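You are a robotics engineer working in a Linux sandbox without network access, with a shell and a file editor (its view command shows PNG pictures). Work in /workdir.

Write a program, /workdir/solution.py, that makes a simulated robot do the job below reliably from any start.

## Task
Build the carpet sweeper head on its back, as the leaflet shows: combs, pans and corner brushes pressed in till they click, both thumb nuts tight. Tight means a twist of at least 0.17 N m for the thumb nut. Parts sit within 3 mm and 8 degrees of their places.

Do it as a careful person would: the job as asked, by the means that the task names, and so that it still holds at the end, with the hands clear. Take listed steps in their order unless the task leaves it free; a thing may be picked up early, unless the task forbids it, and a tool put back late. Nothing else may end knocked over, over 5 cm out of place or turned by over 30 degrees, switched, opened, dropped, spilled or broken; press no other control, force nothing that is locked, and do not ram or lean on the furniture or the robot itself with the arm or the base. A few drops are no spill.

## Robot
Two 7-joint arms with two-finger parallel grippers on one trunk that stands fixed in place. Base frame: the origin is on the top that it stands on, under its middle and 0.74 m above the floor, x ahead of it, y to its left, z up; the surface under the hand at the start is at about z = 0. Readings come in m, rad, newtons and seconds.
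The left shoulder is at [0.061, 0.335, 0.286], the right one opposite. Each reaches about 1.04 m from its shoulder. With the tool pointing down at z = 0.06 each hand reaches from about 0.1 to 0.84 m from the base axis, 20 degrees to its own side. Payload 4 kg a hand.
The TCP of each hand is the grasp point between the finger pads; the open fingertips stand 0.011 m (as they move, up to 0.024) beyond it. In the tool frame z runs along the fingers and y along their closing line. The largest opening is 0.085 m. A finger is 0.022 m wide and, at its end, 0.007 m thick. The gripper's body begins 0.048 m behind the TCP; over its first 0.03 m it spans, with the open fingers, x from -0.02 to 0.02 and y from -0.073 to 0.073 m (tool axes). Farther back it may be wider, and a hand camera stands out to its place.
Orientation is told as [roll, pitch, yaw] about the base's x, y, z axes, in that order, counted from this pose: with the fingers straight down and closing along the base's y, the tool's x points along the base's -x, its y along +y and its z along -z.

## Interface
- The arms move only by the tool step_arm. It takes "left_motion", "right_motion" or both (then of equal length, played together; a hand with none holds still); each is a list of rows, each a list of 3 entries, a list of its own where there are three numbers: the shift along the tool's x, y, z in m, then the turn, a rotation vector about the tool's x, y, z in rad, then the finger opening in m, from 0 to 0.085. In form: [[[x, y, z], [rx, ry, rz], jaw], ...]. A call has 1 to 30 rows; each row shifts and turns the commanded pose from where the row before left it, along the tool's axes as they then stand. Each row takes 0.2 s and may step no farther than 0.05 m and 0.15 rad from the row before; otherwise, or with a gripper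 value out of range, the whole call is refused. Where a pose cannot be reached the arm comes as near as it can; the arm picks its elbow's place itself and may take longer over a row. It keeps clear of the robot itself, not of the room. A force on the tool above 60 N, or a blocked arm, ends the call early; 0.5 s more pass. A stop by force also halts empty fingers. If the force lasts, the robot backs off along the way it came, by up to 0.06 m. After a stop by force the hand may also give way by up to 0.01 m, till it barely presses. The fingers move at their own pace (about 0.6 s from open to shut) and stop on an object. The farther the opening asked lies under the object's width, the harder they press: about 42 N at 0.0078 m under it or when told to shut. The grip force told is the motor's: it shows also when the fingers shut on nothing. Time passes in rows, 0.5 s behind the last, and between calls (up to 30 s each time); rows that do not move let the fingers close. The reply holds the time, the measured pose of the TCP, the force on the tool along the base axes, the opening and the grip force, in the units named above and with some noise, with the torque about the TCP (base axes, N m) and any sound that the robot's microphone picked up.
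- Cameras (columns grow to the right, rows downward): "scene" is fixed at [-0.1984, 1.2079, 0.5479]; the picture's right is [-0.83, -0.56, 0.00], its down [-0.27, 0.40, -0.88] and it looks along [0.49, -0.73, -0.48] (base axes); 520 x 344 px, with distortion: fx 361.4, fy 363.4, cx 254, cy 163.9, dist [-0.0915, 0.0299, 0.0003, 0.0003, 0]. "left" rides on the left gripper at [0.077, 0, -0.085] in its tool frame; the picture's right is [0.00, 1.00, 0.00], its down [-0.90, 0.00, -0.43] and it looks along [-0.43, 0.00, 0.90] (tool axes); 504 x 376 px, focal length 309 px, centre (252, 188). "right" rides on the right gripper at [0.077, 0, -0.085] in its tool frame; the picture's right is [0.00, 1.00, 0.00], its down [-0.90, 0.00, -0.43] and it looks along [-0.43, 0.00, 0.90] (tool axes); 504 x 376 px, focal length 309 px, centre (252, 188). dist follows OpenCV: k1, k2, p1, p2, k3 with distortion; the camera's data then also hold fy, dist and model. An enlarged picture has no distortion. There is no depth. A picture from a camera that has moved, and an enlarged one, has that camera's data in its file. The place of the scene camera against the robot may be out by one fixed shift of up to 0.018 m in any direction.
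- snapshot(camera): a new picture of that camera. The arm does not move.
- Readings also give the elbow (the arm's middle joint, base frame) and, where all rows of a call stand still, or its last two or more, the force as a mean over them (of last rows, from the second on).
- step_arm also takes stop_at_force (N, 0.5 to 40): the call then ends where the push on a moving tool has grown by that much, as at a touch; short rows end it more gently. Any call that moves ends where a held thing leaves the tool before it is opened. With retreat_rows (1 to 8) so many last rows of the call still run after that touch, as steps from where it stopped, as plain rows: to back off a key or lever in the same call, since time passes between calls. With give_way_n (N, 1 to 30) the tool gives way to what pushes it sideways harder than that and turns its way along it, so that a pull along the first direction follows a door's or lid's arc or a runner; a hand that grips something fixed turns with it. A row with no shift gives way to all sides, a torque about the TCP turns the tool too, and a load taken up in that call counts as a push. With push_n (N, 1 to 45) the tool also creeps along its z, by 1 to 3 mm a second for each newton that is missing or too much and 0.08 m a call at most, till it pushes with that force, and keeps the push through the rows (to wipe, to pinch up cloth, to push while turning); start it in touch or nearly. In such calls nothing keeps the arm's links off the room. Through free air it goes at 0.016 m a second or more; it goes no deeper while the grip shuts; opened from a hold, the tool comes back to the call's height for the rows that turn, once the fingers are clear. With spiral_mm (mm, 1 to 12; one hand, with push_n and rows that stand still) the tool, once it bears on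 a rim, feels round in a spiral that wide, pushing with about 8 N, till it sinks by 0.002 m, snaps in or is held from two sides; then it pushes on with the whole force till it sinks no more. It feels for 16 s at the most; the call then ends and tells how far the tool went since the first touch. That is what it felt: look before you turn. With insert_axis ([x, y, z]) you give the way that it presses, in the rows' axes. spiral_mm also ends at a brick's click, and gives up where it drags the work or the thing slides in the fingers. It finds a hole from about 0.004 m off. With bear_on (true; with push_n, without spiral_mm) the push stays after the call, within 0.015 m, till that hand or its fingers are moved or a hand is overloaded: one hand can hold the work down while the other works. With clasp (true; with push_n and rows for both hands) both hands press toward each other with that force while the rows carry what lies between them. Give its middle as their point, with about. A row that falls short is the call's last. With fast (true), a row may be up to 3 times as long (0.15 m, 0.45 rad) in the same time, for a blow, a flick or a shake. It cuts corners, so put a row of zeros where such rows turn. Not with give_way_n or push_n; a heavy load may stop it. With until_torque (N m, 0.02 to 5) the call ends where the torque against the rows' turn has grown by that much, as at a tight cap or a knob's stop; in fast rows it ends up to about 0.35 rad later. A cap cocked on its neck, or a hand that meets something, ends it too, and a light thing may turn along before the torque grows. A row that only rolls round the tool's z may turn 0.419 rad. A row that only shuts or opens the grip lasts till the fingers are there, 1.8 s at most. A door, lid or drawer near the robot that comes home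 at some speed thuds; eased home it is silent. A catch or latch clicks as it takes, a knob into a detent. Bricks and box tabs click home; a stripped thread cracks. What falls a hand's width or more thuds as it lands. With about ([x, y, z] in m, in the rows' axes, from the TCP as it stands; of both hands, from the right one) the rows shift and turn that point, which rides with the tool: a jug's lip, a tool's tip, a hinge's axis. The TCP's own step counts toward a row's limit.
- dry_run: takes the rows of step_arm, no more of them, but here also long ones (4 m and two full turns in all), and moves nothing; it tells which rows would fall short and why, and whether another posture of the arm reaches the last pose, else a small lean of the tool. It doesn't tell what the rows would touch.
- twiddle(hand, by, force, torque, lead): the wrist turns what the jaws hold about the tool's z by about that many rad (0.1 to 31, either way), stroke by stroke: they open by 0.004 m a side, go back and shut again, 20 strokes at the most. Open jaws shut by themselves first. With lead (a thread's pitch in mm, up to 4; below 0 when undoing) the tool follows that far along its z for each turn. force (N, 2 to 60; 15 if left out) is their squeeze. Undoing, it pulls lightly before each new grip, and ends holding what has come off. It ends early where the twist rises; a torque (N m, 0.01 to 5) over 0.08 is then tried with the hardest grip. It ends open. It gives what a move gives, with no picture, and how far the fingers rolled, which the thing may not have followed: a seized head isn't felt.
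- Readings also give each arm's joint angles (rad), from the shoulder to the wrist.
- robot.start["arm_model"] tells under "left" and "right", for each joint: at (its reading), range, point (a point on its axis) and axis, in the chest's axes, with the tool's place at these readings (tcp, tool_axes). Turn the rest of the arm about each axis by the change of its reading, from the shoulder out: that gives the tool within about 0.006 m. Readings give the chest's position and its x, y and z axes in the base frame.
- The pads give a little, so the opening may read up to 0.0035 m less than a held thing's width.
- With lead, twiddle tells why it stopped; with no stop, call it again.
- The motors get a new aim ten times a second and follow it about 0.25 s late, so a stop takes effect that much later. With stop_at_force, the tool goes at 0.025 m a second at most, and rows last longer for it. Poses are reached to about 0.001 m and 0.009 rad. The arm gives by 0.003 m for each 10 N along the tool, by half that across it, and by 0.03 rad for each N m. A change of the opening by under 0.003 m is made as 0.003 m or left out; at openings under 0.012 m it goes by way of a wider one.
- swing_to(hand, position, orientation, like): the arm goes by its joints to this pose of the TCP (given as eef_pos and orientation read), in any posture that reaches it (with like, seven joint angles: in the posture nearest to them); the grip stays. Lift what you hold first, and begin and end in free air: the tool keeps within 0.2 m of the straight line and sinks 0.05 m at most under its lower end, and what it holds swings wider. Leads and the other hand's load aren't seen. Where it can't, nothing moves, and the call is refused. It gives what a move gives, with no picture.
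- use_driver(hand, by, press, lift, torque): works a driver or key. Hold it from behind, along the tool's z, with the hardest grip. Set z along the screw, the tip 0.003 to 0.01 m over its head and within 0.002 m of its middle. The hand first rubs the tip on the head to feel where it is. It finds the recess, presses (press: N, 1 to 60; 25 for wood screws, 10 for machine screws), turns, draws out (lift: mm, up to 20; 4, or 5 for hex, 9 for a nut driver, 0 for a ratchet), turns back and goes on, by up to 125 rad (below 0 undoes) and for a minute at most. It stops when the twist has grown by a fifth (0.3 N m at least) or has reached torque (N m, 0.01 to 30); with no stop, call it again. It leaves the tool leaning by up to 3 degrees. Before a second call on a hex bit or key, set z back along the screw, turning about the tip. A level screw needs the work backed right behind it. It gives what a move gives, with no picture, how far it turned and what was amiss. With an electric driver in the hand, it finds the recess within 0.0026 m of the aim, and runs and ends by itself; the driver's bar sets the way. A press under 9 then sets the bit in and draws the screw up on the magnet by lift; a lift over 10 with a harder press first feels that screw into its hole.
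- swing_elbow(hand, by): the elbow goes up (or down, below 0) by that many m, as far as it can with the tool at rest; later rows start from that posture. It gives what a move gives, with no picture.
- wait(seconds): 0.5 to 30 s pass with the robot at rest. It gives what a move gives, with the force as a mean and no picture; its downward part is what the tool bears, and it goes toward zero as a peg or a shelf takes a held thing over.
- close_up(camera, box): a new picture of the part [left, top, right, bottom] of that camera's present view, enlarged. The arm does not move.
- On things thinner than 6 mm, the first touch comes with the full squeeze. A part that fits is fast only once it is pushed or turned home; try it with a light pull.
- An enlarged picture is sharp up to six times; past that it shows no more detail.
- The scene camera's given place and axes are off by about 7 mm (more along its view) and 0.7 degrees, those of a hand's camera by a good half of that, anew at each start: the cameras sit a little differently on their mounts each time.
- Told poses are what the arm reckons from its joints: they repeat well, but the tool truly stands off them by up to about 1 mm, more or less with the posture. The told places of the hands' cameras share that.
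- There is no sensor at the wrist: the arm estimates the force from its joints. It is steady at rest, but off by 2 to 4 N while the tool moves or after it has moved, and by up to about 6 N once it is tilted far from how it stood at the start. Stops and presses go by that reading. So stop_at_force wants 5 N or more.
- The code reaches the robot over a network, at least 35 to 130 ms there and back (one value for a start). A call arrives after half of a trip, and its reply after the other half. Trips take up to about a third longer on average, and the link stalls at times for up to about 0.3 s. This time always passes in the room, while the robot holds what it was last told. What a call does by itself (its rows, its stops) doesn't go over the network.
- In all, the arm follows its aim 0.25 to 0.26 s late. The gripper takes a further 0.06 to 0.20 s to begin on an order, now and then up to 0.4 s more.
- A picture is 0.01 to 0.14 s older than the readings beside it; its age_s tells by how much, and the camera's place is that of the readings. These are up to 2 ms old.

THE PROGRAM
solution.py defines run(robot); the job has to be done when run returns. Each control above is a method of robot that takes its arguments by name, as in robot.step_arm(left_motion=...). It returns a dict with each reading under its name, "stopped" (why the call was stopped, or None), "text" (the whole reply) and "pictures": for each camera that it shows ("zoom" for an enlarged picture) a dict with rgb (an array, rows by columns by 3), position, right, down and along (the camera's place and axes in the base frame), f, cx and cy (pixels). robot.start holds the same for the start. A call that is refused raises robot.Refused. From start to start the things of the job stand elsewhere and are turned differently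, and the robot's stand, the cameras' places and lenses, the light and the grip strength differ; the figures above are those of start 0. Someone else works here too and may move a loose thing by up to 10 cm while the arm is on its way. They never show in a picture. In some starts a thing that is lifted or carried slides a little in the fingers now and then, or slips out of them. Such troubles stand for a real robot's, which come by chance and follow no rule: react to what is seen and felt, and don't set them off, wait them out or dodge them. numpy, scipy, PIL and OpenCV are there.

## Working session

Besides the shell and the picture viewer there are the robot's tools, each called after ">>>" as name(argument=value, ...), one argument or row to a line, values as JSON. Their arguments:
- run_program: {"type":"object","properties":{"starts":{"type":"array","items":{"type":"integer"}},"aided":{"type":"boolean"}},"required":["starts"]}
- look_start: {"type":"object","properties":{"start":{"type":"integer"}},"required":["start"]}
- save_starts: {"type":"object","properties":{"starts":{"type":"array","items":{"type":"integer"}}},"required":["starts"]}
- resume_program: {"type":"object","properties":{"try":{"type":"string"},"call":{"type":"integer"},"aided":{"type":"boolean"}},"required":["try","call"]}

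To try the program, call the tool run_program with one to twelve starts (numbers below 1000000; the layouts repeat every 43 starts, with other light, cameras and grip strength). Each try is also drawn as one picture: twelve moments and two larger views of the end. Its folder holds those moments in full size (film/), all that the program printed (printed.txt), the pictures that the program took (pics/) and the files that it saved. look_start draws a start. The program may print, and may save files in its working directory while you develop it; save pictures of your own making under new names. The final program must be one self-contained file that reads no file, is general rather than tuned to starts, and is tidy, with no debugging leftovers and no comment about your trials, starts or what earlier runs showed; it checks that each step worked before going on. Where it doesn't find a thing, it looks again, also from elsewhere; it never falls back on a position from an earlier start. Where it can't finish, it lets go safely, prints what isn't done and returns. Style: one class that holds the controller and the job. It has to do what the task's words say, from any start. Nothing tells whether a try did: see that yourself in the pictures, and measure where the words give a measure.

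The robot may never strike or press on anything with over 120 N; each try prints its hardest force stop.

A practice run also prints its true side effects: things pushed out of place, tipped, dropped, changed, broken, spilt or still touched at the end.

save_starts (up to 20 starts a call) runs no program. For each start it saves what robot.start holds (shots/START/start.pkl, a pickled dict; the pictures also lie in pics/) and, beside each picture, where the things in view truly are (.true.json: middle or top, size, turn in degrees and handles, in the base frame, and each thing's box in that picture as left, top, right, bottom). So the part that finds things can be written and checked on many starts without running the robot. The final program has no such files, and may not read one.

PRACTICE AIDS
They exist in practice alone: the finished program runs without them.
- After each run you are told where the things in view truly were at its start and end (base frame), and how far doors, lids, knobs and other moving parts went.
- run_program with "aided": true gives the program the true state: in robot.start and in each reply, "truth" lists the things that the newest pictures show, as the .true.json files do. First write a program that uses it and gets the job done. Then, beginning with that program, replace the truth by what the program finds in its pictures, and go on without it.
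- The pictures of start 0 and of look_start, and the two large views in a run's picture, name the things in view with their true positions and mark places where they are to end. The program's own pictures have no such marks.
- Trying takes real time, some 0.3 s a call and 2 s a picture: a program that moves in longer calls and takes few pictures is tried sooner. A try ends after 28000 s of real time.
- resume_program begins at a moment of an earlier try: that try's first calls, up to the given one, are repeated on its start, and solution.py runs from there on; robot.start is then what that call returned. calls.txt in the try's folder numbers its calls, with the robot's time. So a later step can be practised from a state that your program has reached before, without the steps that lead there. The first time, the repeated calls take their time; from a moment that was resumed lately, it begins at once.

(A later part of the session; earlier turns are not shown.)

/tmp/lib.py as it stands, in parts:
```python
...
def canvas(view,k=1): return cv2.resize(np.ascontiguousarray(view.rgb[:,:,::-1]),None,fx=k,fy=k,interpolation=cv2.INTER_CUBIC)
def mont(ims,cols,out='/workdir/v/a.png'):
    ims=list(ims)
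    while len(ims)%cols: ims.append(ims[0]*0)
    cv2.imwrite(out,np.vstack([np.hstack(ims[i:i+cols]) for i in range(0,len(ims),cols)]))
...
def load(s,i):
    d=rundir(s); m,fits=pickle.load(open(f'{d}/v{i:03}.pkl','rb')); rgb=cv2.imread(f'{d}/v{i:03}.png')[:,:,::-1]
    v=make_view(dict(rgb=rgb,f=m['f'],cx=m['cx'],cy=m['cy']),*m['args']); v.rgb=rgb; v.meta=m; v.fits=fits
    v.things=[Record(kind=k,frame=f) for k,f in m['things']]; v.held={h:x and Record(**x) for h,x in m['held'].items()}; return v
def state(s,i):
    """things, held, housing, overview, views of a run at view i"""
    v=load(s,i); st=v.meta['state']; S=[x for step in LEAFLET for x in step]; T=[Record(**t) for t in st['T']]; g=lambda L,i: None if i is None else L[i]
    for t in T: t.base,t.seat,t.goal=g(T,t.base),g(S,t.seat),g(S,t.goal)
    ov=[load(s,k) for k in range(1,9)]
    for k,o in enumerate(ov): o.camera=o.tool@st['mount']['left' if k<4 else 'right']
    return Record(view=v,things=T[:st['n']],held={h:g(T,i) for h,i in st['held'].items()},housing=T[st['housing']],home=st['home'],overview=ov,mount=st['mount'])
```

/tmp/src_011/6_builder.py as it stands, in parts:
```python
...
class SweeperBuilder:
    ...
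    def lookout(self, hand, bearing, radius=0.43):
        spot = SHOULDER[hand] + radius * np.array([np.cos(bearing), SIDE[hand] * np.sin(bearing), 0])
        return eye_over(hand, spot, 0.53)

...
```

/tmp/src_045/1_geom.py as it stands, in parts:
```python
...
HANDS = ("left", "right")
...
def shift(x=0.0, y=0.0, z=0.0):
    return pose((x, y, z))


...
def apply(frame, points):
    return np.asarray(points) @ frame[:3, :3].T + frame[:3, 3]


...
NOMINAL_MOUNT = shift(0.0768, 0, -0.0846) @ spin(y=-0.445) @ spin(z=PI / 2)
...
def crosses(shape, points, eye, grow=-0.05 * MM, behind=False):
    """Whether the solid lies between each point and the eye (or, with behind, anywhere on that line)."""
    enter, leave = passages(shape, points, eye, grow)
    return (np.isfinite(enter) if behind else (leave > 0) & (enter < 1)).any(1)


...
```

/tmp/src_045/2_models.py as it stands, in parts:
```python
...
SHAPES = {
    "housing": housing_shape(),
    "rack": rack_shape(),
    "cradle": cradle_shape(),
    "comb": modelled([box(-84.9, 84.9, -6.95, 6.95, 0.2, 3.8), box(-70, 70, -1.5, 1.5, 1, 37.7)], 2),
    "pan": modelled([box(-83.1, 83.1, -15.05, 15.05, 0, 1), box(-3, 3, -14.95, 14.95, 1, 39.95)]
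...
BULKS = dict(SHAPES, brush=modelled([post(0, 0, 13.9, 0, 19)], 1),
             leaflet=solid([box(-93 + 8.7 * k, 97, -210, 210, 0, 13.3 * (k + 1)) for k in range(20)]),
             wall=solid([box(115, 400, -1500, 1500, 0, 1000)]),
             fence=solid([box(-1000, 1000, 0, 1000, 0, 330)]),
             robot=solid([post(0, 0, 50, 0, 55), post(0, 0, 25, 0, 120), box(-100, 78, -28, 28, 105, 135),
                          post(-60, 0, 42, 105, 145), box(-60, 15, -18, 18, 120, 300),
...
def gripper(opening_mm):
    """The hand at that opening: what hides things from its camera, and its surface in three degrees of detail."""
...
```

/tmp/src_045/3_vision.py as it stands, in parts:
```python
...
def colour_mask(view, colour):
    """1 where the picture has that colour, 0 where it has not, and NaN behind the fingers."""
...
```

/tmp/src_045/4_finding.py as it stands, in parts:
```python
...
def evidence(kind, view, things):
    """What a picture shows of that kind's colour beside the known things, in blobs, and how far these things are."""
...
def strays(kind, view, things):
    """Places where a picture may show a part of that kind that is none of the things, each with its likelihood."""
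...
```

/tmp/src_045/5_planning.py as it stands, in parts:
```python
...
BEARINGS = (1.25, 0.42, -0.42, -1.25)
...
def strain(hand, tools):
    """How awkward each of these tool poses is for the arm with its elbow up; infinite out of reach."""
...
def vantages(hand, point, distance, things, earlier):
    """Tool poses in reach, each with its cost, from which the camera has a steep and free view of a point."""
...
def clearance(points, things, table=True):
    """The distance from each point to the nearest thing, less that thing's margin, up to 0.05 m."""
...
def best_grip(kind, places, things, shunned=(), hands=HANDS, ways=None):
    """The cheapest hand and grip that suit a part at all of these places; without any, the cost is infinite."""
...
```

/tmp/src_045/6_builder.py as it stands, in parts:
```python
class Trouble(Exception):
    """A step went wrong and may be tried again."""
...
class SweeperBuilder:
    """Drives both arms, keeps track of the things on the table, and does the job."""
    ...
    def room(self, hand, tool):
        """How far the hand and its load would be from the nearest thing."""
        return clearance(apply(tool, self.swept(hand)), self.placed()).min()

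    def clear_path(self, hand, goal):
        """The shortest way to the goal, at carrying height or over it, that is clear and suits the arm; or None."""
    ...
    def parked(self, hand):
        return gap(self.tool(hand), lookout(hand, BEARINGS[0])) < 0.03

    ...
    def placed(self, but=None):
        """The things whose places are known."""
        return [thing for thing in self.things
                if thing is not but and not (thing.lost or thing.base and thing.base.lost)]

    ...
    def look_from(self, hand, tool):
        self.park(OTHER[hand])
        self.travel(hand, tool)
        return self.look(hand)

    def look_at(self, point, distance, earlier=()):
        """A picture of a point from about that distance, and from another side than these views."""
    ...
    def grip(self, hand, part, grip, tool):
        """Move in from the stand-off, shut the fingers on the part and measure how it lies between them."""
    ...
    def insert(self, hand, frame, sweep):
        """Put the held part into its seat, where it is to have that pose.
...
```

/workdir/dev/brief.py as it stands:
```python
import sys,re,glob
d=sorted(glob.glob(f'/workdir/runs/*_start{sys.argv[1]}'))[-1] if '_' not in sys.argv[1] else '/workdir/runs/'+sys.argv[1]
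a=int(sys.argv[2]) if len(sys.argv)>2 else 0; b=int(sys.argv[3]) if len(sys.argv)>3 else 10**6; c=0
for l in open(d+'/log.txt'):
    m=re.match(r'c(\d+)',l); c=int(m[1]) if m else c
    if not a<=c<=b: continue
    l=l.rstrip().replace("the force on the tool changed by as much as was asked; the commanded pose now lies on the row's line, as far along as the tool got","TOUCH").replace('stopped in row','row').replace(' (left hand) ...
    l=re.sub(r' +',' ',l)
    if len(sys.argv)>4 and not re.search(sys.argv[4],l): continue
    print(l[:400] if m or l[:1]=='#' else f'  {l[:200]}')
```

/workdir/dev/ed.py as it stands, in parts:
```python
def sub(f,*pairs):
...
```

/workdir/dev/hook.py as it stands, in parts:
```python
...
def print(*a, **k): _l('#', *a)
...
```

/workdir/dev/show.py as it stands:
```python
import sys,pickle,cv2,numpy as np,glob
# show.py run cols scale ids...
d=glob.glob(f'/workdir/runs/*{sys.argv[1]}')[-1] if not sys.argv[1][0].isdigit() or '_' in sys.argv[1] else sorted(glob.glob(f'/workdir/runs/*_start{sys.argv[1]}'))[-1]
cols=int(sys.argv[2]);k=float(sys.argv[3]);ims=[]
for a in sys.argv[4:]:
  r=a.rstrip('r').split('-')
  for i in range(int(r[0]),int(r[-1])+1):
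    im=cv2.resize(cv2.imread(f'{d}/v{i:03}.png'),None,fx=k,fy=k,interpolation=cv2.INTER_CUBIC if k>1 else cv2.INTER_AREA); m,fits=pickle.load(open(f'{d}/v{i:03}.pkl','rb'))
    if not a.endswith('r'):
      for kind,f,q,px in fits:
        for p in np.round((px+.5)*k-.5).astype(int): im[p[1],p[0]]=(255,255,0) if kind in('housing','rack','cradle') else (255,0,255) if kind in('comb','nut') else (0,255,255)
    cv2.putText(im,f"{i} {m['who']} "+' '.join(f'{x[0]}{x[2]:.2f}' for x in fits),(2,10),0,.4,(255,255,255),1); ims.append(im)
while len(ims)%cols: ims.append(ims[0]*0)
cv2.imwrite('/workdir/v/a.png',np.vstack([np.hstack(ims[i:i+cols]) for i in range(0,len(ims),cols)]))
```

```bash
cd /workdir; python3 - <<'E'
import pickle
for i in (1,2,3,4,5,6,7,8,109,110,112,113,114,115,116,117):
    m,f=pickle.load(open(f'runs/045_start136/v{i:03}.pkl','rb'))
    print(i,[t['centre'] for t in m['truth'] or [] if t['name']=='thumb nut'],[(fr[:3,3]*1e3).round() for k,fr in m['things'] if k=='nut'])
E
python3 dev/show.py 045_start136 3 1 109-117
```

```text
1 [[0.55, -0.127, 0.005]] []
2 [[0.55, -0.127, 0.005]] []
3 [[0.55, -0.127, 0.005]] []
4 [[0.55, -0.127, 0.005], [0.062, -0.087, 0.005]] []
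5 [[0.55, -0.127, 0.005], [0.062, -0.087, 0.005]] []
6 [[0.55, -0.127, 0.005], [0.062, -0.087, 0.005]] []
7 [[0.55, -0.127, 0.005], [0.062, -0.087, 0.005]] []
8 [[0.55, -0.127, 0.005], [0.062, -0.087, 0.005]] []
109 [[0.293, 0.376, 0.057], [0.062, -0.087, 0.005]] [array([ 62., -89.,  -0.]), array([292., 377.,  52.])]
110 [[0.293, 0.376, 0.057], [-0.031, -0.076, 0.005]] [array([ 62., -87.,   0.]), array([292., 377.,  52.])]
112 [[0.293, 0.376, 0.057], [-0.031, -0.076, 0.005]] [array([ 62., -87.,   0.]), array([294., 378.,  52.])]
113 [[0.293, 0.376, 0.057], [-0.031, -0.076, 0.005]] [array([ 62., -87.,   0.]), array([294., 378.,  52.])]
114 [[0.293, 0.376, 0.057], [-0.031, -0.076, 0.005]] [array([ 62., -87.,   0.]), array([294., 378.,  52.])]
115 [[0.293, 0.376, 0.057], [-0.031, -0.076, 0.005]] [array([ 62., -87.,   0.]), array([294., 378.,  52.])]
116 [[0.293, 0.376, 0.057], [-0.031, -0.076, 0.005]] [array([ 62., -87.,   0.]), array([294., 378.,  52.])]
117 [[0.293, 0.376, 0.057], [-0.031, -0.076, 0.005]] [array([ 62., -87.,   0.]), array([294., 378.,  52.])]
```

View /workdir/v/a.png

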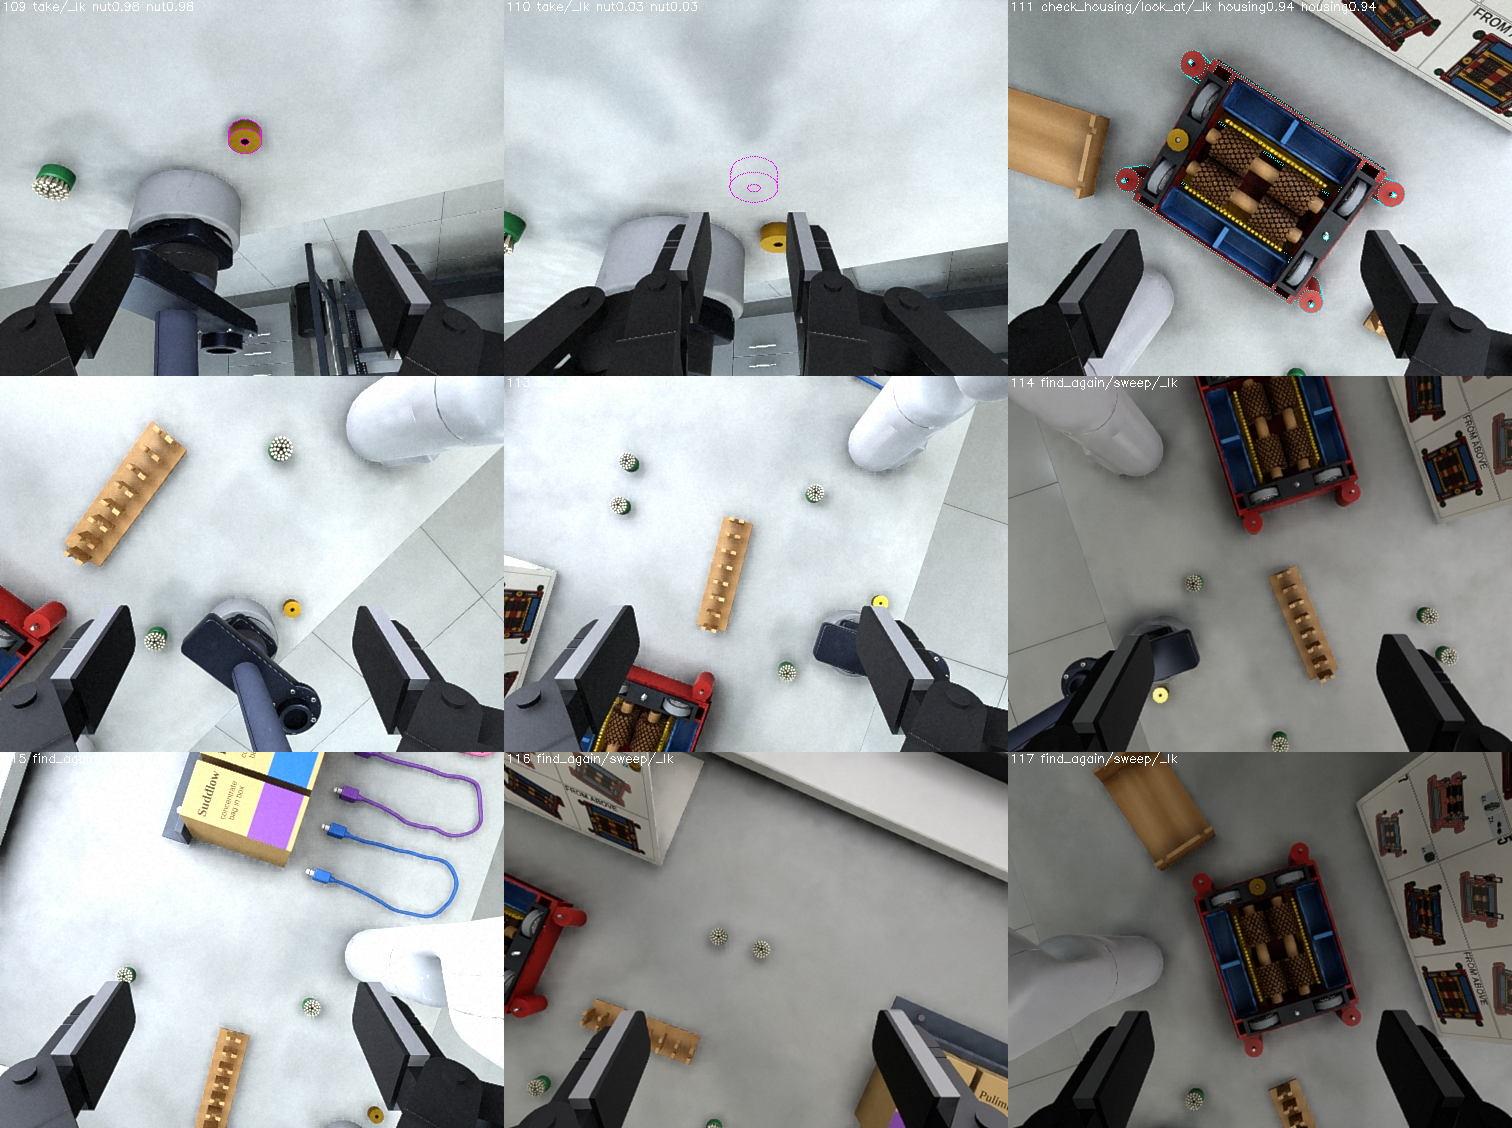

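```bash
cd /workdir; export OMP_NUM_THREADS=1; cat > /tmp/m.py <<'E'
exec(open('/workdir/dev/lib.py').read())
ims=[]
for i in (112,113,114):
    s=state('045_start136',i); v=s.view
    th=[t for t in s.things if not t.lost]
    m=colour_mask(v,'yellow'); e=evidence('nut',v,th)
    g=lambda m: cv2.cvtColor(np.uint8(np.nan_to_num(m,nan=.4)*255),cv2.COLOR_GRAY2BGR)
    ims+=[canvas(v),g(m),g(e.mask)]
    print(i,[(np.round(x.frame[:3,3]*1e3),round(x.quality,2)) for x in strays('nut',s.view,th)])
mont(ims,3)
print([(t.kind,t.frame[:3,3].round(2)) for t in th if t.kind not in SHAPES])
for h in HANDS:
    b=best_grip('nut',[shift(-.031,-.076,0)],th,hands=[h]); print(h,b.cost, b.cost<np.inf and (b.grip.cost,(b.frames[0]@b.grip.tool).round(2)))
E
python3 /tmp/m.py
```

```text
112 [(array([-22., -79.,  25.]), np.float64(0.94)), (array([ 253., -129.,   25.]), np.float64(0.03)), (array([ 236., -131.,   25.]), np.float64(0.03))]
113 []
114 [(array([-25., -73.,  25.]), np.float64(0.99))]
[('robot', array([0., 0., 0.])), ('leaflet', array([0.6 , 0.26, 0.  ])), ('wall', array([0.6, 0. , 0. ])), ('fence', array([0.  , 0.86, 0.  ])), ('fence', array([ 0.  , -0.44,  0.  ]))]
left 1.3280285739845918 (np.float64(0.0), array([[-0.58, -0.71,  0.4 , -0.04],
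       [-0.58,  0.71,  0.4 , -0.08],
       [-0.56,  0.  , -0.83,  0.03],
       [ 0.  ,  0.  ,  0.  ,  1.  ]]))
right inf False
```

View /workdir/v/a.png

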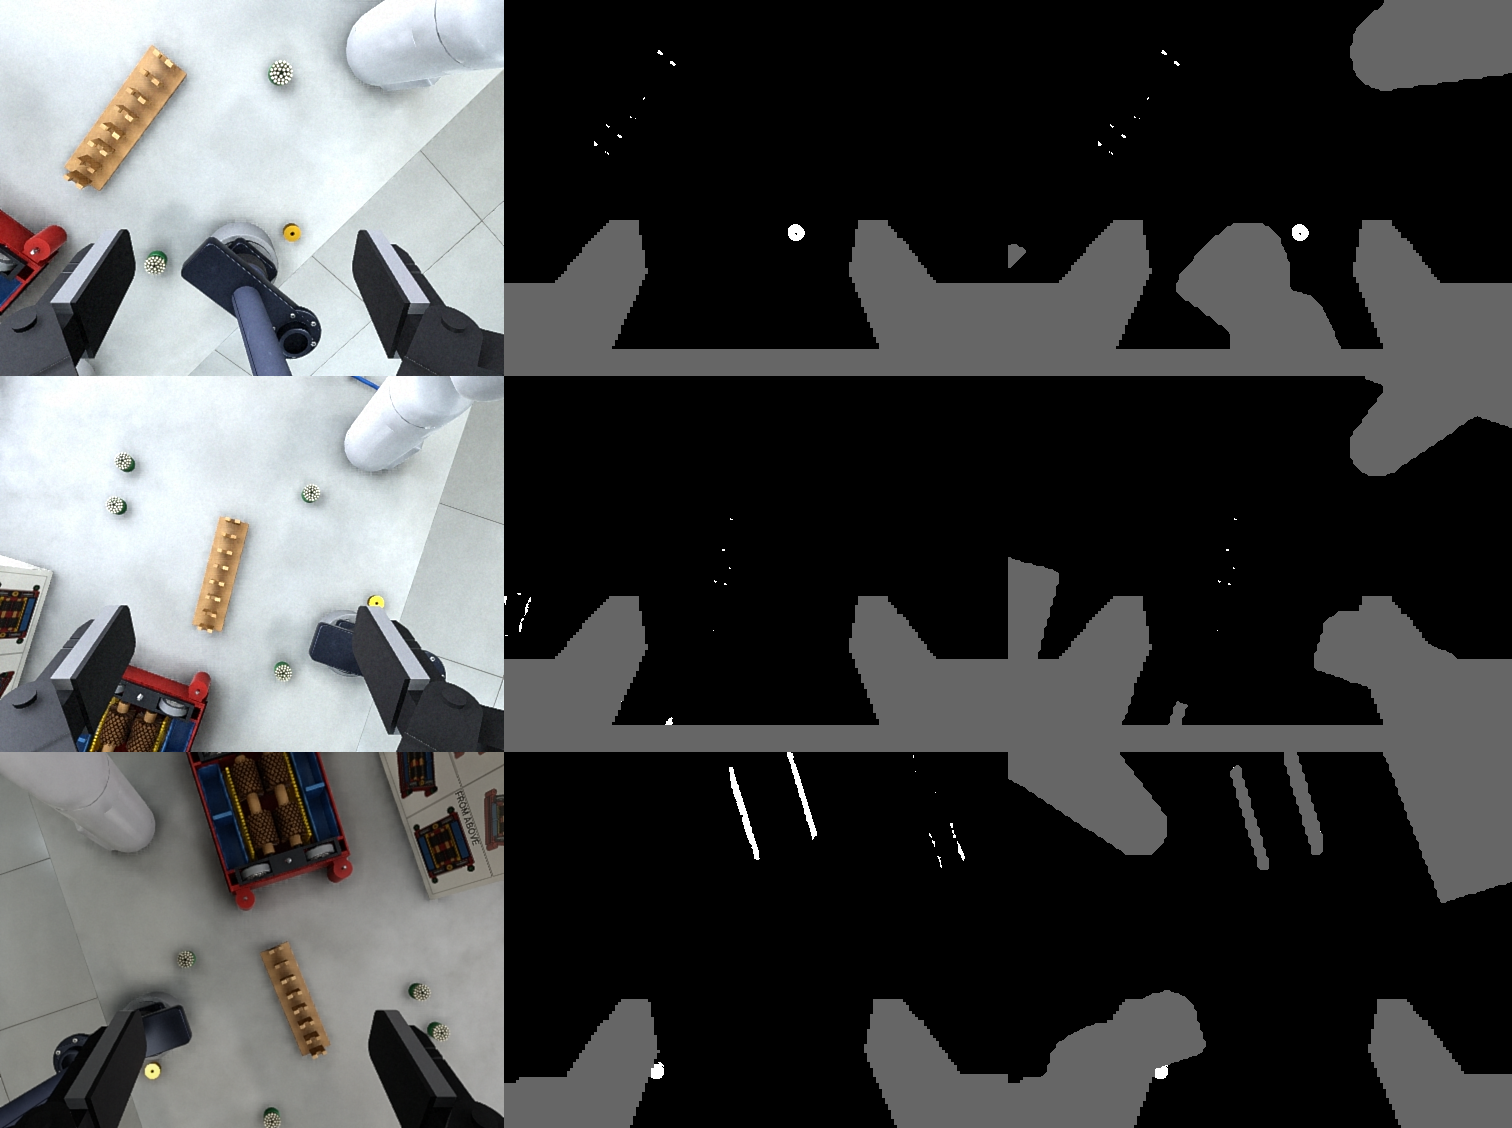

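```bash
cd /workdir; export OMP_NUM_THREADS=1; python3 dev/brief.py 045_start136 659 670 | cut -c1-250; cat > /tmp/m.py <<'E'
exec(open('/workdir/dev/lib.py').read())
s=state('045_start136',112); th=[t for t in s.things if not t.lost]
g=gripper(85); sw=np.vstack([g.fingers[::7], g.links[::3], g.body])
p=np.array([-.022,-.079,.025])
for d in (.25,.32,.42):
  for h in HANDS:
    o=vantages(h,p,d,th,())
    print(d,h,len(o),[(round(float(c),1),round(float(clearance(apply(t,sw),th).min())*1e3)) for c,t in o[:60:4]])
E
python3 /tmp/m.py
```

```text
c659 view 112 sweep/look_at/_lk
c661 t1184 l find_again/sweep/travel n11 [186.3 -47.1 420.6] F [-1.0, -0.6, -0.9] o85.2 g0
c662 view 113 find_again/sweep/_lk
c664 t1192 l sweep/park/travel n30 [266.3 666.7 417.3] F [1.5, 0.1, 0.4] o85.2 g0
c665 t1193 l sweep/park/travel n4 [183.2 707.2 417.3] F [0.6, -0.5, -1.0] o85.2 g0
c667 t1200 r find_again/sweep/travel n30 [268. 4.7 420.5] F [-0.3, -0.1, -1.3] o85.2 g0
c668 t1201 r find_again/sweep/travel n4 [184.5 45.3 420.6] F [-0.4, 0.0, -1.7] o85.2 g0
c669 view 114 find_again/sweep/_lk
0.25 left 60 [(1.1, -23), (1.1, -24), (1.1, -18), (1.2, -9), (1.2, -24), (1.2, 5), (1.2, -18), (1.2, -12), (1.2, -23), (1.2, -24), (1.2, -24), (1.2, -19), (1.2, 9), (1.3, -18), (1.3, -22)]
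0.25 right 60 [(1.1, -11), (1.2, -23), (1.2, -3), (1.3, -9), (1.3, -19), (1.4, 6), (1.4, -5), (1.4, -23), (1.4, -24), (1.4, 6), (1.4, 13), (1.4, -24), (1.4, 20), (1.4, -17), (1.4, -16)]
0.32 left 60 [(1.1, -19), (1.1, -22), (1.1, 8), (1.1, -7), (1.2, 8), (1.2, -24), (1.2, -23), (1.2, -18), (1.2, -1), (1.2, -24), (1.2, 9), (1.2, -23), (1.2, -24), (1.2, -24), (1.2, 2)]
0.32 right 60 [(1.1, -3), (1.1, -3), (1.1, 25), (1.2, -23), (1.2, 32), (1.2, -17), (1.2, 6), (1.3, 32), (1.3, -21), (1.3, -5), (1.3, 43), (1.3, 48), (1.3, 43), (1.4, -24), (1.4, 2)]
0.42 left 60 [(1.1, -19), (1.1, -14), (1.1, 33), (1.1, -5), (1.2, 40), (1.2, -18), (1.2, 39), (1.2, -23), (1.2, 8), (1.2, 22), (1.2, -23), (1.2, -20), (1.2, -6), (1.2, -18), (1.2, 50)]
0.42 right 60 [(1.1, 5), (1.1, -14), (1.2, 25), (1.2, -23), (1.2, -16), (1.2, 50), (1.2, -8), (1.2, -3), (1.3, 50), (1.3, -8), (1.3, -22), (1.3, 50), (1.3, -19), (1.3, 50), (1.3, -12)]
```

```bash
cd /workdir; export OMP_NUM_THREADS=1; python3 - <<'E'
import sys; sys.path.insert(0,'dev')
from ed import sub
sub(6,('''        options = [(cost + 0.5 * self.parked(hand), hand, tool) for hand in HANDS''','''        raise Trouble("there is no place to look from")'''),
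'''        options = []
        for hand in HANDS:
            options += islice(((cost + 0.5 * self.parked(hand), hand, tool)
                               for cost, tool in vantages(hand, point, distance, self.placed(), earlier)
                               if self.room(hand, tool) > 0.03), 1)
        for _, hand, tool in sorted(options):
            with suppress(Trouble):
                return self.look_from(hand, tool)
''')
sub(5,"for k in np.argsort(costs)[:60] if costs[k] < np.inf]","for k in np.argsort(costs) if costs[k] < np.inf]",
 "Tool poses in reach, each with its cost, from which the camera has a steep and free view of a point.","Tool poses in reach from which the camera has a steep and free view of a point, by their costs.")
sub(1,"from itertools import product","from itertools import islice, product")
E
cat > /tmp/m.py <<'E'
exec(open('/workdir/dev/lib.py').read())
exec(open('/workdir/src/6_builder.py').read())
s=state('045_start136',112); th=[t for t in s.things if not t.lost]
b=SweeperBuilder(Record(start={})); b.things=th
T={h:lookout(h,BEARINGS[0]) for h in HANDS}; b.tool=lambda h:T[h]; b.in_reach=lambda h,p: all(strain(h,t)<np.inf for t in p[-1:])
def lf(h,t):
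    if b.clear_path(h,t) is None: raise Trouble('x')
    return Record(camera=t@NOMINAL_MOUNT,hand=h,tool=t)
b.look_from=lf
for x in np.arange(-.08,.3,.06):
    row=''
    for y in np.arange(-.42,.75,.06):
        p=np.array([x,y,.025])
        if clearance(p[None],th[:1],table=False)[0]<.012: row+='  .  '; continue
        V=[]
        try:
            for _ in range(3): V.append(b.look_at(p,.25,V))
            free=sum(not crosses(BULKS['robot'],v.camera[None,:3,3],p,.005)[0] for v in V); row+=f' {free}'
        except Trouble: row+=f' F'
        c=best_grip('nut',[shift(x,y,0)],th[:1]).cost; row+=('/%d '%min(c,9) if c<np.inf else '/- ')
    print('%.2f'%x,row,flush=True)
E
time python3 /tmp/m.py
```

```text
-0.08  3/0  3/0  3/0  3/0  3/0  3/0  3/1  2/9  3/1  3/0  3/0  3/0  3/0  3/0  3/0  3/0  3/0  3/0  3/0  3/0 
-0.02  3/0  3/1  3/1  3/0  3/0  3/0   .    .    .   3/0  3/0  3/0  3/1  3/1  3/0  3/0  3/0  3/0  3/0  3/0 
0.04  3/1   .    .   3/1  3/0  3/0  3/9   .   3/9  3/0  3/0  3/1   .    .   3/1  3/0  3/0  3/0  3/0  3/0 
0.10  3/0   .    .   3/0  3/0  3/0  3/1  3/1  3/1  3/0  3/0  3/0   .    .   3/0  3/0  3/0  3/0  3/0  3/0 
0.16  3/0  3/0  3/0  3/0  3/0  3/0  3/0  3/0  3/0  3/0  3/0  3/0  3/0  3/0  3/0  3/0  3/0  3/0  3/0  3/0 
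0.22  3/0  3/0  3/0  3/0  3/0  3/0  3/0  3/0  3/0  3/0  3/0  3/0  3/0  3/0  3/0  3/0  3/0  3/0  3/0  3/0 
0.28  3/0  3/0  3/0  3/0  3/0  3/0  3/0  3/0  3/0  3/0  3/0  3/0  3/0  3/0  3/0  3/0  3/0  3/0  3/0  3/0 
real	1m50.246s
user	1m49.081s
sys	0m0.130s
```

```bash
cd /workdir; cat dev/strokes.py | head -30; python3 dev/strokes.py 045 2>&1 | cut -c1-260 | head -40; python3 dev/brief.py 045_start161 925 975 | cut -c1-330 | grep -v "   fit"
```

```text
import re,glob,sys,numpy as np
for d in sorted(glob.glob('/workdir/runs/*_start*')):
    if len(sys.argv)>1 and not any(d.split('/')[-1].startswith(a) for a in sys.argv[1:]): continue
    try: L=open(d+'/log.txt').read().split('\n')
    except: continue
    prev=None; groups=[]; 
    for l in L:
        m=re.match(r'c(\d+)\s+t\s*(\d+)\s+([lr])\s+(\S*)\s+n\d+\s+\[([^\]]*)\]',l)
        if not m: continue
        p=np.array(m[5].split(),float); name=m[4]
        if name.endswith('tighten/stroke') :
            if not groups or int(m[1])-groups[-1]['c']>14: groups.append(dict(h=m[3],p=p,d=[],r=[],c0=int(m[1])))
            groups[-1]['d'].append(p-prev); groups[-1]['c']=int(m[1]); groups[-1]['start']=prev
        if name.endswith('/tighten') and groups: groups[-1]['r'].append(p-groups[-1]['start'])
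        prev=p
    for g in groups:
        D=np.array(g['d']); R=np.array(g['r']) if g['r'] else np.zeros((1,3))
        print(d.split('/')[-1],g['h'],g['c0'],g['p'][:2].round(),len(D),'drift',np.median(D,0).round(1),'max',np.linalg.norm(D[:,:2],axis=1).max().round(1),'return',np.median(R,0).round(1),R[:,2].min().round(1))
045_start136 l 497 [292. 376.] 19 drift [-0.1  0.  -0.7] max 2.3 return [0. 0. 0.] 0.0
045_start137 r 471 [319. 166.] 19 drift [ 0.3 -0.1 -0.7] max 2.1 return [0. 0. 0.] 0.0
045_start137 l 668 [306. 364.] 18 drift [ 0.   0.4 -0.9] max 1.8 return [0. 0. 0.] 0.0
045_start139 r 461 [291.  65.] 21 drift [ 0.1  0.  -1.1] max 1.3 return [0. 0. 0.] 0.0
045_start139 r 679 [278. 262.] 23 drift [ 0.  0. -1.] max 1.8 return [0. 0. 0.] 0.0
045_start140 l 489 [279.  49.] 21 drift [-0.2 -0.3 -0.6] max 2.7 return [0. 0. 0.] 0.0
045_start140 r 689 [253. 245.] 19 drift [ 0.6  0.3 -0.9] max 2.2 return [0. 0. 0.] 0.0
045_start142 l 447 [281. 673.] 19 drift [ 0.  -0.3 -0.7] max 1.5 return [0. 0. 0.] 0.0
045_start142 l 625 [257. 473.] 18 drift [-0.1  0.1 -0.6] max 2.1 return [0. 0. 0.] 0.0
045_start145 r 437 [280. 236.] 18 drift [-0.3  0.6 -0.8] max 1.8 return [0. 0. 0.] 0.0
045_start145 l 611 [309.  40.] 19 drift [-0.1  0.1 -0.6] max 2.7 return [0. 0. 0.] 0.0
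045_start150 r 537 [264. 165.] 19 drift [-0.5  0.1 -0.7] max 2.7 return [0. 0. 0.] 0.0
045_start150 l 724 [292. 364.] 20 drift [-0.3  0.4 -0.6] max 2.4 return [0. 0. 0.] 0.0
045_start159 r 477 [281. 158.] 19 drift [ 0.4 -0.1 -0.8] max 2.0 return [0. 0. 0.] 0.0
045_start159 l 672 [294. 359.] 19 drift [-0.1  0.2 -0.8] max 1.5 return [0. 0. 0.] 0.0
045_start161 l 465 [264. 656.] 21 drift [ 0.1  0.  -0.5] max 1.5 return [0. 0. 0.] 0.0
045_start161 l 658 [265. 454.] 21 drift [ 0.1  0.  -0.5] max 2.1 return [0. 0. 0.] 0.0
045_start163 l 613 [278. 597.] 23 drift [ 0.7  1.1 -1.7] max 2.1 return [0. 0. 0.] 0.0
045_start163 l 906 [ 80. 594.] 20 drift [-0.4 -0.1 -1. ] max 1.4 return [0. 0. 0.] 0.0
045_start163 l 1137 [282. 598.] 18 drift [ 0.3 -0.2 -0.5] max 1.9 return [0. 0. 0.] 0.0
045_start166 r 480 [268. 198.] 21 drift [ 0.5  0.  -1.3] max 2.8 return [0. 0. 0.] 0.0
045_start166 l 692 [253.  -2.] 19 drift [-0.2  0.1 -0.4] max 2.0 return [0. 0. 0.] 0.0
045_start167 l 449 [104. 563.] 20 drift [-0.4 -0.  -0.6] max 2.1 return [0. 0. 0.] 0.0
045_start167 l 661 [288. 652.] 20 drift [ 0.1 -0.2 -0.7] max 2.7 return [0. 0. 0.] 0.0
c925 t1582 l lower/press/bear n4 [346.5 417.6 71.8] F [-3.38, -0.06, 35.77] o26.9 g46 heard: snap | stops so far: 1
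c926 t1583 l lower/press/bear n4 [346.7 417.5 70.5] F [-4.05, -1.8, 37.4] o27.5 g46 stops so far: 1
c927 t1584 l lower/press/bear n4 [345. 417.3 70.4] F [2.44, -0.47, 1.28] o26.9 g46 stops so far: 1
# lower brush True [-1.1 -0.7 -1.4]
c928 t1586 l let_go/release/set_jaw n2 [344.6 417.6 70.3] F [1.25, -0.05, 1.0] o33.6 g0 stops so far: 1
c929 t1587 l let_go/release/back_off n5 [348.3 411.5 114.9] F [2.0, 0.0, 0.0] o33.6 g0 stops so far: 1
c931 t1595 l take/park/travel n30 [184.4 706.9 420.6] F [0.5, -1.5, 0.6] o85.1 g0 stops so far: 1
c932 t1596 l take/park/travel n1 [184.6 707. 420.2] F [1.44, -0.84, -0.48] o85.1 g0 stops so far: 1
c933 dry travel/clear_path/in_reach right hand would fall short: row 16, 17, 18, 19, 20 (row 16: the arm would meet the robot's body; short by 0.059 m and 0.262 rad; no clear posture reaches the last pose from here; it does with the tool turned by [-0.105, -0.192, -0.14] rad about the base axes)
c934 dry travel/clear_path/in_reach right hand would fall short: row 13, 14, 15, 16, 17 (row 13: the arm would meet the robot's body; short by 0.028 m and 0.175 rad; no clear posture reaches the last pose from here; it does with the tool turned by [-0.105, -0.192, -0.14] rad about the base axes)
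c935 dry travel/clear_path/in_reach right hand would fall short: row 13, 14, 15, 16, 17 (row 13: the arm would meet the robot's body; short by 0.039 m and 0.157 rad; no clear posture reaches the last pose from here; it does with the tool turned by [-0.105, -0.192, -0.14] rad about the base axes)
c936 dry travel/clear_path/in_reach right hand would fall short: row 15 (row 15: the arm would meet the robot's body; short by 0.072 m and 0.192 rad; no clear posture reaches the last pose from here; it does with the tool turned by [-0.105, -0.192, -0.14] rad about the base axes)
c937 dry travel/clear_path/in_reach right hand would fall short: row 13, 14, 15 (row 13: the arm would meet the robot's body; short by 0.078 m and 0.209 rad; no clear posture reaches the last pose from here; it does with the tool turned by [-0.105, -0.192, -0.14] rad about the base axes)
c938 dry travel/clear_path/in_reach right hand would fall short: row 15, 16, 17 (row 15: the arm would meet the robot's body; short by 0.079 m and 0.209 rad; no clear posture reaches the last pose from here; it does with the tool turned by [-0.105, -0.192, -0.14] rad about the base axes)
c939 t1597 r take/travel/unfold n1 [ 155.9 -707.4 418.1] F [0.2, -0.3, 2.2] o85.1 g0 stops so far: 1
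c940 t1600 r take/travel/unfold n0 [ 185.9 -706.7 420.2] F [-2.1, -0.3, 2.6] o85.1 g0 stops so far: 1
c941 dry travel/clear_path/in_reach right hand would fall short: row 16, 17, 18, 19, 20 (row 16: the arm would meet the robot's body; short by 0.054 m and 0.244 rad; no clear posture reaches the last pose from here; it does with the tool turned by [-0.105, -0.192, -0.157] rad about the base axes
c942 dry travel/clear_path/in_reach right hand would fall short: row 13, 14, 15, 16, 17 (row 13: the arm would meet the robot's body; short by 0.026 m and 0.157 rad; no clear posture reaches the last pose from here; it does with the tool turned by [-0.105, -0.192, -0.157] rad about the base axes
c943 dry travel/clear_path/in_reach right hand would fall short: row 13, 14, 15, 16, 17 (row 13: the arm would meet the robot's body; short by 0.037 m and 0.14 rad; no clear posture reaches the last pose from here; it does with the tool turned by [-0.105, -0.192, -0.157] rad about the base axes)
c944 dry travel/clear_path/in_reach right hand would fall short: row 15 (row 15: the arm would meet the robot's body; short by 0.071 m and 0.192 rad; no clear posture reaches the last pose from here; it does with the tool turned by [-0.105, -0.192, -0.157] rad about the base axes)
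c945 dry travel/clear_path/in_reach right hand would fall short: row 13, 14, 15 (row 13: the arm would meet the robot's body; short by 0.071 m and 0.192 rad; no clear posture reaches the last pose from here; it does with the tool turned by [-0.105, -0.192, -0.157] rad about the base axes)
c946 dry travel/clear_path/in_reach right hand would fall short: row 15, 16, 17 (row 15: the arm would meet the robot's body; short by 0.074 m and 0.192 rad; no clear posture reaches the last pose from here; it does with the tool turned by [-0.105, -0.192, -0.157] rad about the base axes)
# Trouble: the right hand has no clear way.
c948 t1609 l take/travel n30 [ 54.5 54.9 314.1] F [0.3, -0.6, 3.3] o85.1 g0 stops so far: 1
c949 t1611 l take/travel n7 [ 50.3 182.8 124.7] F [-0.5, -1.8, 1.3] o85.1 g0 stops so far: 1
c950 view 150 take/_lk
c952 t1613 l take/stand_off n5 [ 50.7 221.4 61.4] F [-1.19, -0.8, 0.87] o33.6 g0 stops so far: 1
c953 view 151 take/_lk
c954 t1614 l take/grip/settle n2 [ 50.4 219.9 61.2] F [-1.2, -1.9, 0.7] o33.6 g0 stops so far: 1
c955 t1617 l take/grip/feel n9 [ 49.3 243.7 28.1] F [-0.3, 0.5, 3.2] o33.6 g0 stops so far: 1
c956 t1618 l take/grip/settle n2 [ 49.4 242.5 28.4] F [-1.3, 0.8, 3.2] o33.6 g0 stops so far: 1
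c957 t1620 l grip/shut/set_jaw n2 [ 49.4 242.5 28.5] F [-1.36, 0.27, 3.02] o27.5 g45 stops so far: 1
c958 view 152 take/grip/_lk
c959 t1622 l n4 [ 49.4 242.4 58.6] F [-2.0, 0.9, -0.8] o27.5 g46 stops so far: 1
c960 dry travel/clear_path/in_reach left hand would fall short: row 12, 13 (row 12: joint 1 at its end (1 is at the shoulder); short by 0.017 m and 0.105 rad; another posture of the arm reaches the last pose)
c961 dry travel/clear_path/in_reach left hand would fall short: row 13, 14, 15, 16 (row 13: joint 1 at its end (1 is at the shoulder); short by 0.02 m and 0.105 rad; another posture of the arm reaches the last pose)
c962 dry travel/clear_path/in_reach left hand would fall short: row 11, 12, 13, 14 (row 11: joint 1 at its end (1 is at the shoulder); short by 0.007 m and 0.052 rad; another posture of the arm reaches the last pose)
c963 dry travel/clear_path/in_reach left hand would fall short: row 12, 13 (row 12: joint 1 at its end (1 is at the shoulder); short by 0.046 m and 0.244 rad; another posture of the arm reaches the last pose)
c964 dry travel/clear_path/in_reach left hand would fall short: row 13, 14, 15 (row 13: joint 1 at its end (1 is at the shoulder); short by 0.019 m and 0.105 rad; another posture of the arm reaches the last pose)
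c965 dry travel/clear_path/in_reach left hand would fall short: row 14, 15, 16, 17 (row 14: joint 1 at its end (1 is at the shoulder); short by 0.01 m and 0.035 rad; another posture of the arm reaches the last pose)
c966 t1626 l take_aim/travel/unfold n7 [ 19.9 243. 380.1] F [1.4, 0.0, -0.7] o27.5 g46 stops so far: 1
# Trouble: the left arm can't be unfolded.
c967 t1627 l withdraw n1 [ 19.8 242.9 380. ] F [1.36, -0.01, -0.64] o27.5 g46 stops so far: 1
c969 t1634 l insert/take_aim/travel n30 [281. 409.4 332.4] F [2.6, -0.3, 1.2] o27.5 g46 stops so far: 1
c970 t1639 l insert/take_aim/travel n21 [182.1 466.4 149.6] F [1.3, 0.3, 2.3] o27.5 g46 stops so far: 1
c971 view 153 insert/take_aim/_lk
c972 t1642 l insert/take_aim n6 [181.4 427. 85.2] F [3.4, 0.8, 0.9] o27.5 g46 stops so far: 1
c973 view 154 insert/take_aim/_lk
c975 t1643 l _lw/lower/settle n2 [181.9 427.9 86.1] F [2.7, 0.7, 2.3] o27.5 g46 stops so far: 1
```

```bash
cd /workdir; grep -m1 -B3 "stops so far" runs/045_start161/log.txt | cut -c1-400; for s in 137 142; do echo == $s; grep -E "tighten/stroke n|fit nut" runs/045_start$s/log.txt | cut -c1-260 | sed 's/  */ /g' | awk '/stroke/{print}' | tail -22 | cut -c1-230 | tail -7; done; python3 - <<'E'
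import pickle,glob
for s in (137,142,139,140,145):
    seen=[]
    for fn in sorted(glob.glob(f'runs/045_start{s}/v*.pkl')):
        m,f=pickle.load(open(fn,'rb'))
        if 'turn_back' in m['who'] or 'tighten/confirm' in m['who']:
            p=m['args'][0][:2,3]
            t=min([t for t in m['truth'] or [] if t['name']=='thumb nut'],key=lambda t:abs(t['centre'][0]-p[0])+abs(t['centre'][1]-p[1]),default=None)
            seen.append(t and (int(t['centre'][2]*1000),t.get('turn',t.get('turned'))))
    print(s,seen)
print(t)
E
```

```text
c111 t200 r lower/press/bear n4 [291.2 519.2  44.5] F [-4.67, -1.62, 18.41] o3.2 g41 
c112 t201 r lower/press/bear n4 [291.3 519.7  44. ] F [-5.07, -4.23, 22.0] o3.2 g42 
c113 t202 r lower/press/bear n4 [291.6 520.6  43.5] F [-5.72, -3.75, 28.45] o3.2 g41 heard: snap
c114 t204 r lower/press/bear n4 [291.7 520.8  43.3] F [-6.56, -8.12, 33.17] o3.2 g40 stops so far: 1 | stopped in row 4 (right hand): the arm was blocked; the commanded pose is now the measured one
== 137
c756 t1351 l insert/tighten/stroke n27 [306.6 366.3 80.2] F [-0.2, 7.3, 13.6] o23.2 g50 
c764 t1370 l insert/tighten/stroke n27 [306. 366.2 80.4] F [0.0, 1.8, 15.3] o23.2 g50 
c772 t1386 l insert/tighten/stroke n27 [306.6 365.3 80.2] F [-1.4, 1.0, 15.0] o23.2 g49 
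c780 t1405 l insert/tighten/stroke n27 [305.1 366.6 80.2] F [-0.6, 0.2, 1.3] o23.2 g49 stopped in row 27 (left hand): the torque grew by the amount asked; the commanded pose is now the measured one
c788 t1422 l insert/tighten/stroke n25 [305.6 365. 80.6] F [-0.8, -0.6, 0.7] o23.6 g50 stopped in row 11 (left hand): the torque grew by the amount asked; the commanded pose is now the measured one
c796 t1434 l insert/tighten/stroke n25 [305.3 365.2 79.2] F [1.1, -0.1, 0.8] o23.2 g49 stopped in row 11 (left hand): the torque grew by the amount asked; the commanded pose is now the measured one
c805 t1446 l insert/tighten/stroke n25 [305.5 365.4 78.7] F [0.2, -1.0, -0.8] o23.2 g50 stopped in row 11 (left hand): the torque grew by the amount asked; the commanded pose is now the measured one
== 142
c713 t1226 l insert/tighten/stroke n27 [255.8 474.3 81. ] F [-0.1, -5.5, 14.0] o23.3 g54 
c721 t1245 l insert/tighten/stroke n27 [255.3 474.8 80.1] F [-5.4, 0.9, 12.8] o23.3 g55 
c729 t1263 l insert/tighten/stroke n27 [254.9 474.7 80.3] F [-2.9, -1.1, 17.1] o23.3 g54 
c737 t1280 l insert/tighten/stroke n27 [254.5 474.1 80.4] F [-4.3, 0.4, 17.7] o23.3 g55 
c745 t1297 l insert/tighten/stroke n27 [256.2 473.6 80.3] F [-1.0, -2.6, 0.5] o23.3 g55 stopped in row 27 (left hand): the torque grew by the amount asked; the commanded pose is now the measured one
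c753 t1309 l insert/tighten/stroke n25 [255.5 475. 81.7] F [-0.8, -1.4, 0.4] o23.7 g55 stopped in row 5 (left hand): the torque grew by the amount asked; the commanded pose is now the measured one
c761 t1320 l insert/tighten/stroke n25 [255.9 474.7 80.3] F [0.2, -2.3, 1.2] o23.3 g55 stopped in row 5 (left hand): the torque grew by the amount asked; the commanded pose is now the measured one
137 [(63, None), (63, None), (62, None), (62, None), (62, None), (61, None), (61, None), (61, None), (60, None), (60, None), (59, None), (59, None), (59, None), (58, None), (58, None), (58, None), (57, None), (57, None), (57, None), (63, None), (62, None), (62, None), (62, None), (61, None), (61, None), (61, None), (60, None), (60, None), (59, None), (59, None), (59, None), (58, None), (58, None), (58, None), (58, None), (58, None), (58, None)]
142 [(63, None), (62, None), (62, None), (62, None), (61, None), (61, None), (61, None), (60, None), (60, None), (59, None), (59, None), (59, None), (58, None), (58, None), (58, None), (58, None), (58, None), (58, None), (58, None), (63, None), (62, None), (62, None), (62, None), (61, None), (61, None), (61, None), (60, None), (60, None), (59, None), (59, None), (59, None), (58, None), (58, None), (58, None), (57, None), (57, None), (57, None)]
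139 [(63, None), (63, None), (63, None), (62, None), (62, None), (61, None), (61, None), (61, None), (60, None), (60, None), (60, None), (59, None), (59, None), (59, None), (58, None), (58, None), (58, None), (57, None), (57, None), (57, None), (57, None), (63, None), (62, None), (62, None), (62, None), (61, None), (61, None), (61, None), (60, None), (60, None), (60, None), (59, None), (59, None), (59, None), (59, None), (59, None), (59, None), (59, None), (58, None), (58, None), (57, None), (57, None), (57, None), (57, None)]
140 [(63, None), (63, None), (63, None), (62, None), (62, None), (61, None), (61, None), (61, None), (60, None), (60, None), (60, None), (60, None), (59, None), (59, None), (59, None), (58, None), (58, None), (57, None), (57, None), (57, None), (57, None), (63, None), (63, None), (62, None), (62, None), (61, None), (61, None), (61, None), (60, None), (60, None), (60, None), (59, None), (59, None), (58, None), (58, None), (58, None), (57, None), (57, None), (57, None), (57, None)]
145 [(63, None), (62, None), (62, None), (62, None), (61, None), (61, None), (61, None), (60, None), (60, None), (59, None), (59, None), (59, None), (58, None), (58, None), (58, None), (57, None), (57, None), (57, None), (63, None), (62, None), (62, None), (62, None), (61, None), (61, None), (61, None), (60, None), (60, None), (59, None), (59, None), (59, None), (59, None), (58, None), (58, None), (57, None), (57, None), (57, None), (57, None)]
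{'name': 'thumb nut', 'centre': [0.31, 0.041, 0.057], 'size': [0.025, 0.025, 0.01], 'yaw': -10.0, 'tilt': 0, 'foot_top_z': [0.052, 0.063]}
```

```bash
cd /workdir; python3 - <<'E'
import pickle,glob,numpy as np
for d in sorted(glob.glob('runs/045_*')):
    groups=[[]]
    for fn in sorted(glob.glob(f'{d}/v*.pkl')):
        m,f=pickle.load(open(fn,'rb'))
        if 'turn_back' in m['who'] or 'tighten/confirm' in m['who']:
            p=m['args'][0][:2,3]
            t=min([t for t in m['truth'] or [] if t['name']=='thumb nut'],key=lambda t:abs(t['centre'][0]-p[0])+abs(t['centre'][1]-p[1]),default=None)
            if t: groups[-1].append((t['yaw'],t['centre'][2],t['foot_top_z']))
        elif groups[-1]: groups.append([])
    for g in groups:
        if len(g)>3:
            y=np.array([a[0] for a in g]); dy=(-np.diff(y)+90)%360-90
            print(d[-3:],len(g),int(dy.sum()),dy[-7:].astype(int),g[-1][1:])
E
```

```text
136 19 2028 [135 134 136 134   3   0   0] (0.057, [0.052, 0.062])
137 19 2029 [135 135 135 135 125   6   8] (0.057, [0.052, 0.062])
137 18 1909 [135 136 134 131  22   0   1] (0.058, [0.052, 0.063])
139 21 2122 [ 52 139 147 135   2   1   0] (0.057, [0.052, 0.063])
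139 23 2029 [ 67 128 135 135  94   1  -1] (0.057, [0.052, 0.063])
140 21 2042 [136 135 135 135  74   3   4] (0.057, [0.052, 0.063])
140 19 2042 [135 135 135 135  15   2   0] (0.057, [0.052, 0.063])
142 19 1902 [135 135 134  12   1   0   0] (0.058, [0.052, 0.063])
142 18 2030 [135 135 135 136 130  10  -1] (0.057, [0.052, 0.062])
145 18 2033 [135 135 135 135 120   0   4] (0.057, [0.052, 0.062])
145 19 2034 [ 52 129 135 135  99   0   0] (0.057, [0.052, 0.063])
150 19 2034 [135 135 135 135  10   0   0] (0.057, [0.052, 0.062])
150 20 2029 [135 135 135 135   5  -1   0] (0.057, [0.052, 0.063])
159 19 2036 [135 135 135 135  10   2   0] (0.057, [0.052, 0.062])
159 19 2043 [135 135 135 135  16   0   2] (0.057, [0.052, 0.063])
161 21 2031 [135 135 135 135 119   0   0] (0.057, [0.052, 0.063])
161 21 2035 [ 60  61 130 134  65   0   3] (0.057, [0.052, 0.062])
163 22 2700 [134 136 135 135 135 135 135] (0.057, [0.052, 0.063])
163 20 2027 [135 135 135 135  57   9   1] (0.057, [0.052, 0.063])
163 18 2028 [135 135 135 135 135   2   1] (0.057, [0.052, 0.063])
166 21 2034 [135  25  52 148  99   0   0] (0.057, [0.052, 0.062])
166 19 2034 [135 135 135 135   9   0   0] (0.057, [0.052, 0.062])
167 20 2033 [134 135 136 135  97   0   0] (0.057, [0.052, 0.062])
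167 20 2039 [ 51 135 134 135  69  15   0] (0.057, [0.052, 0.062])
```

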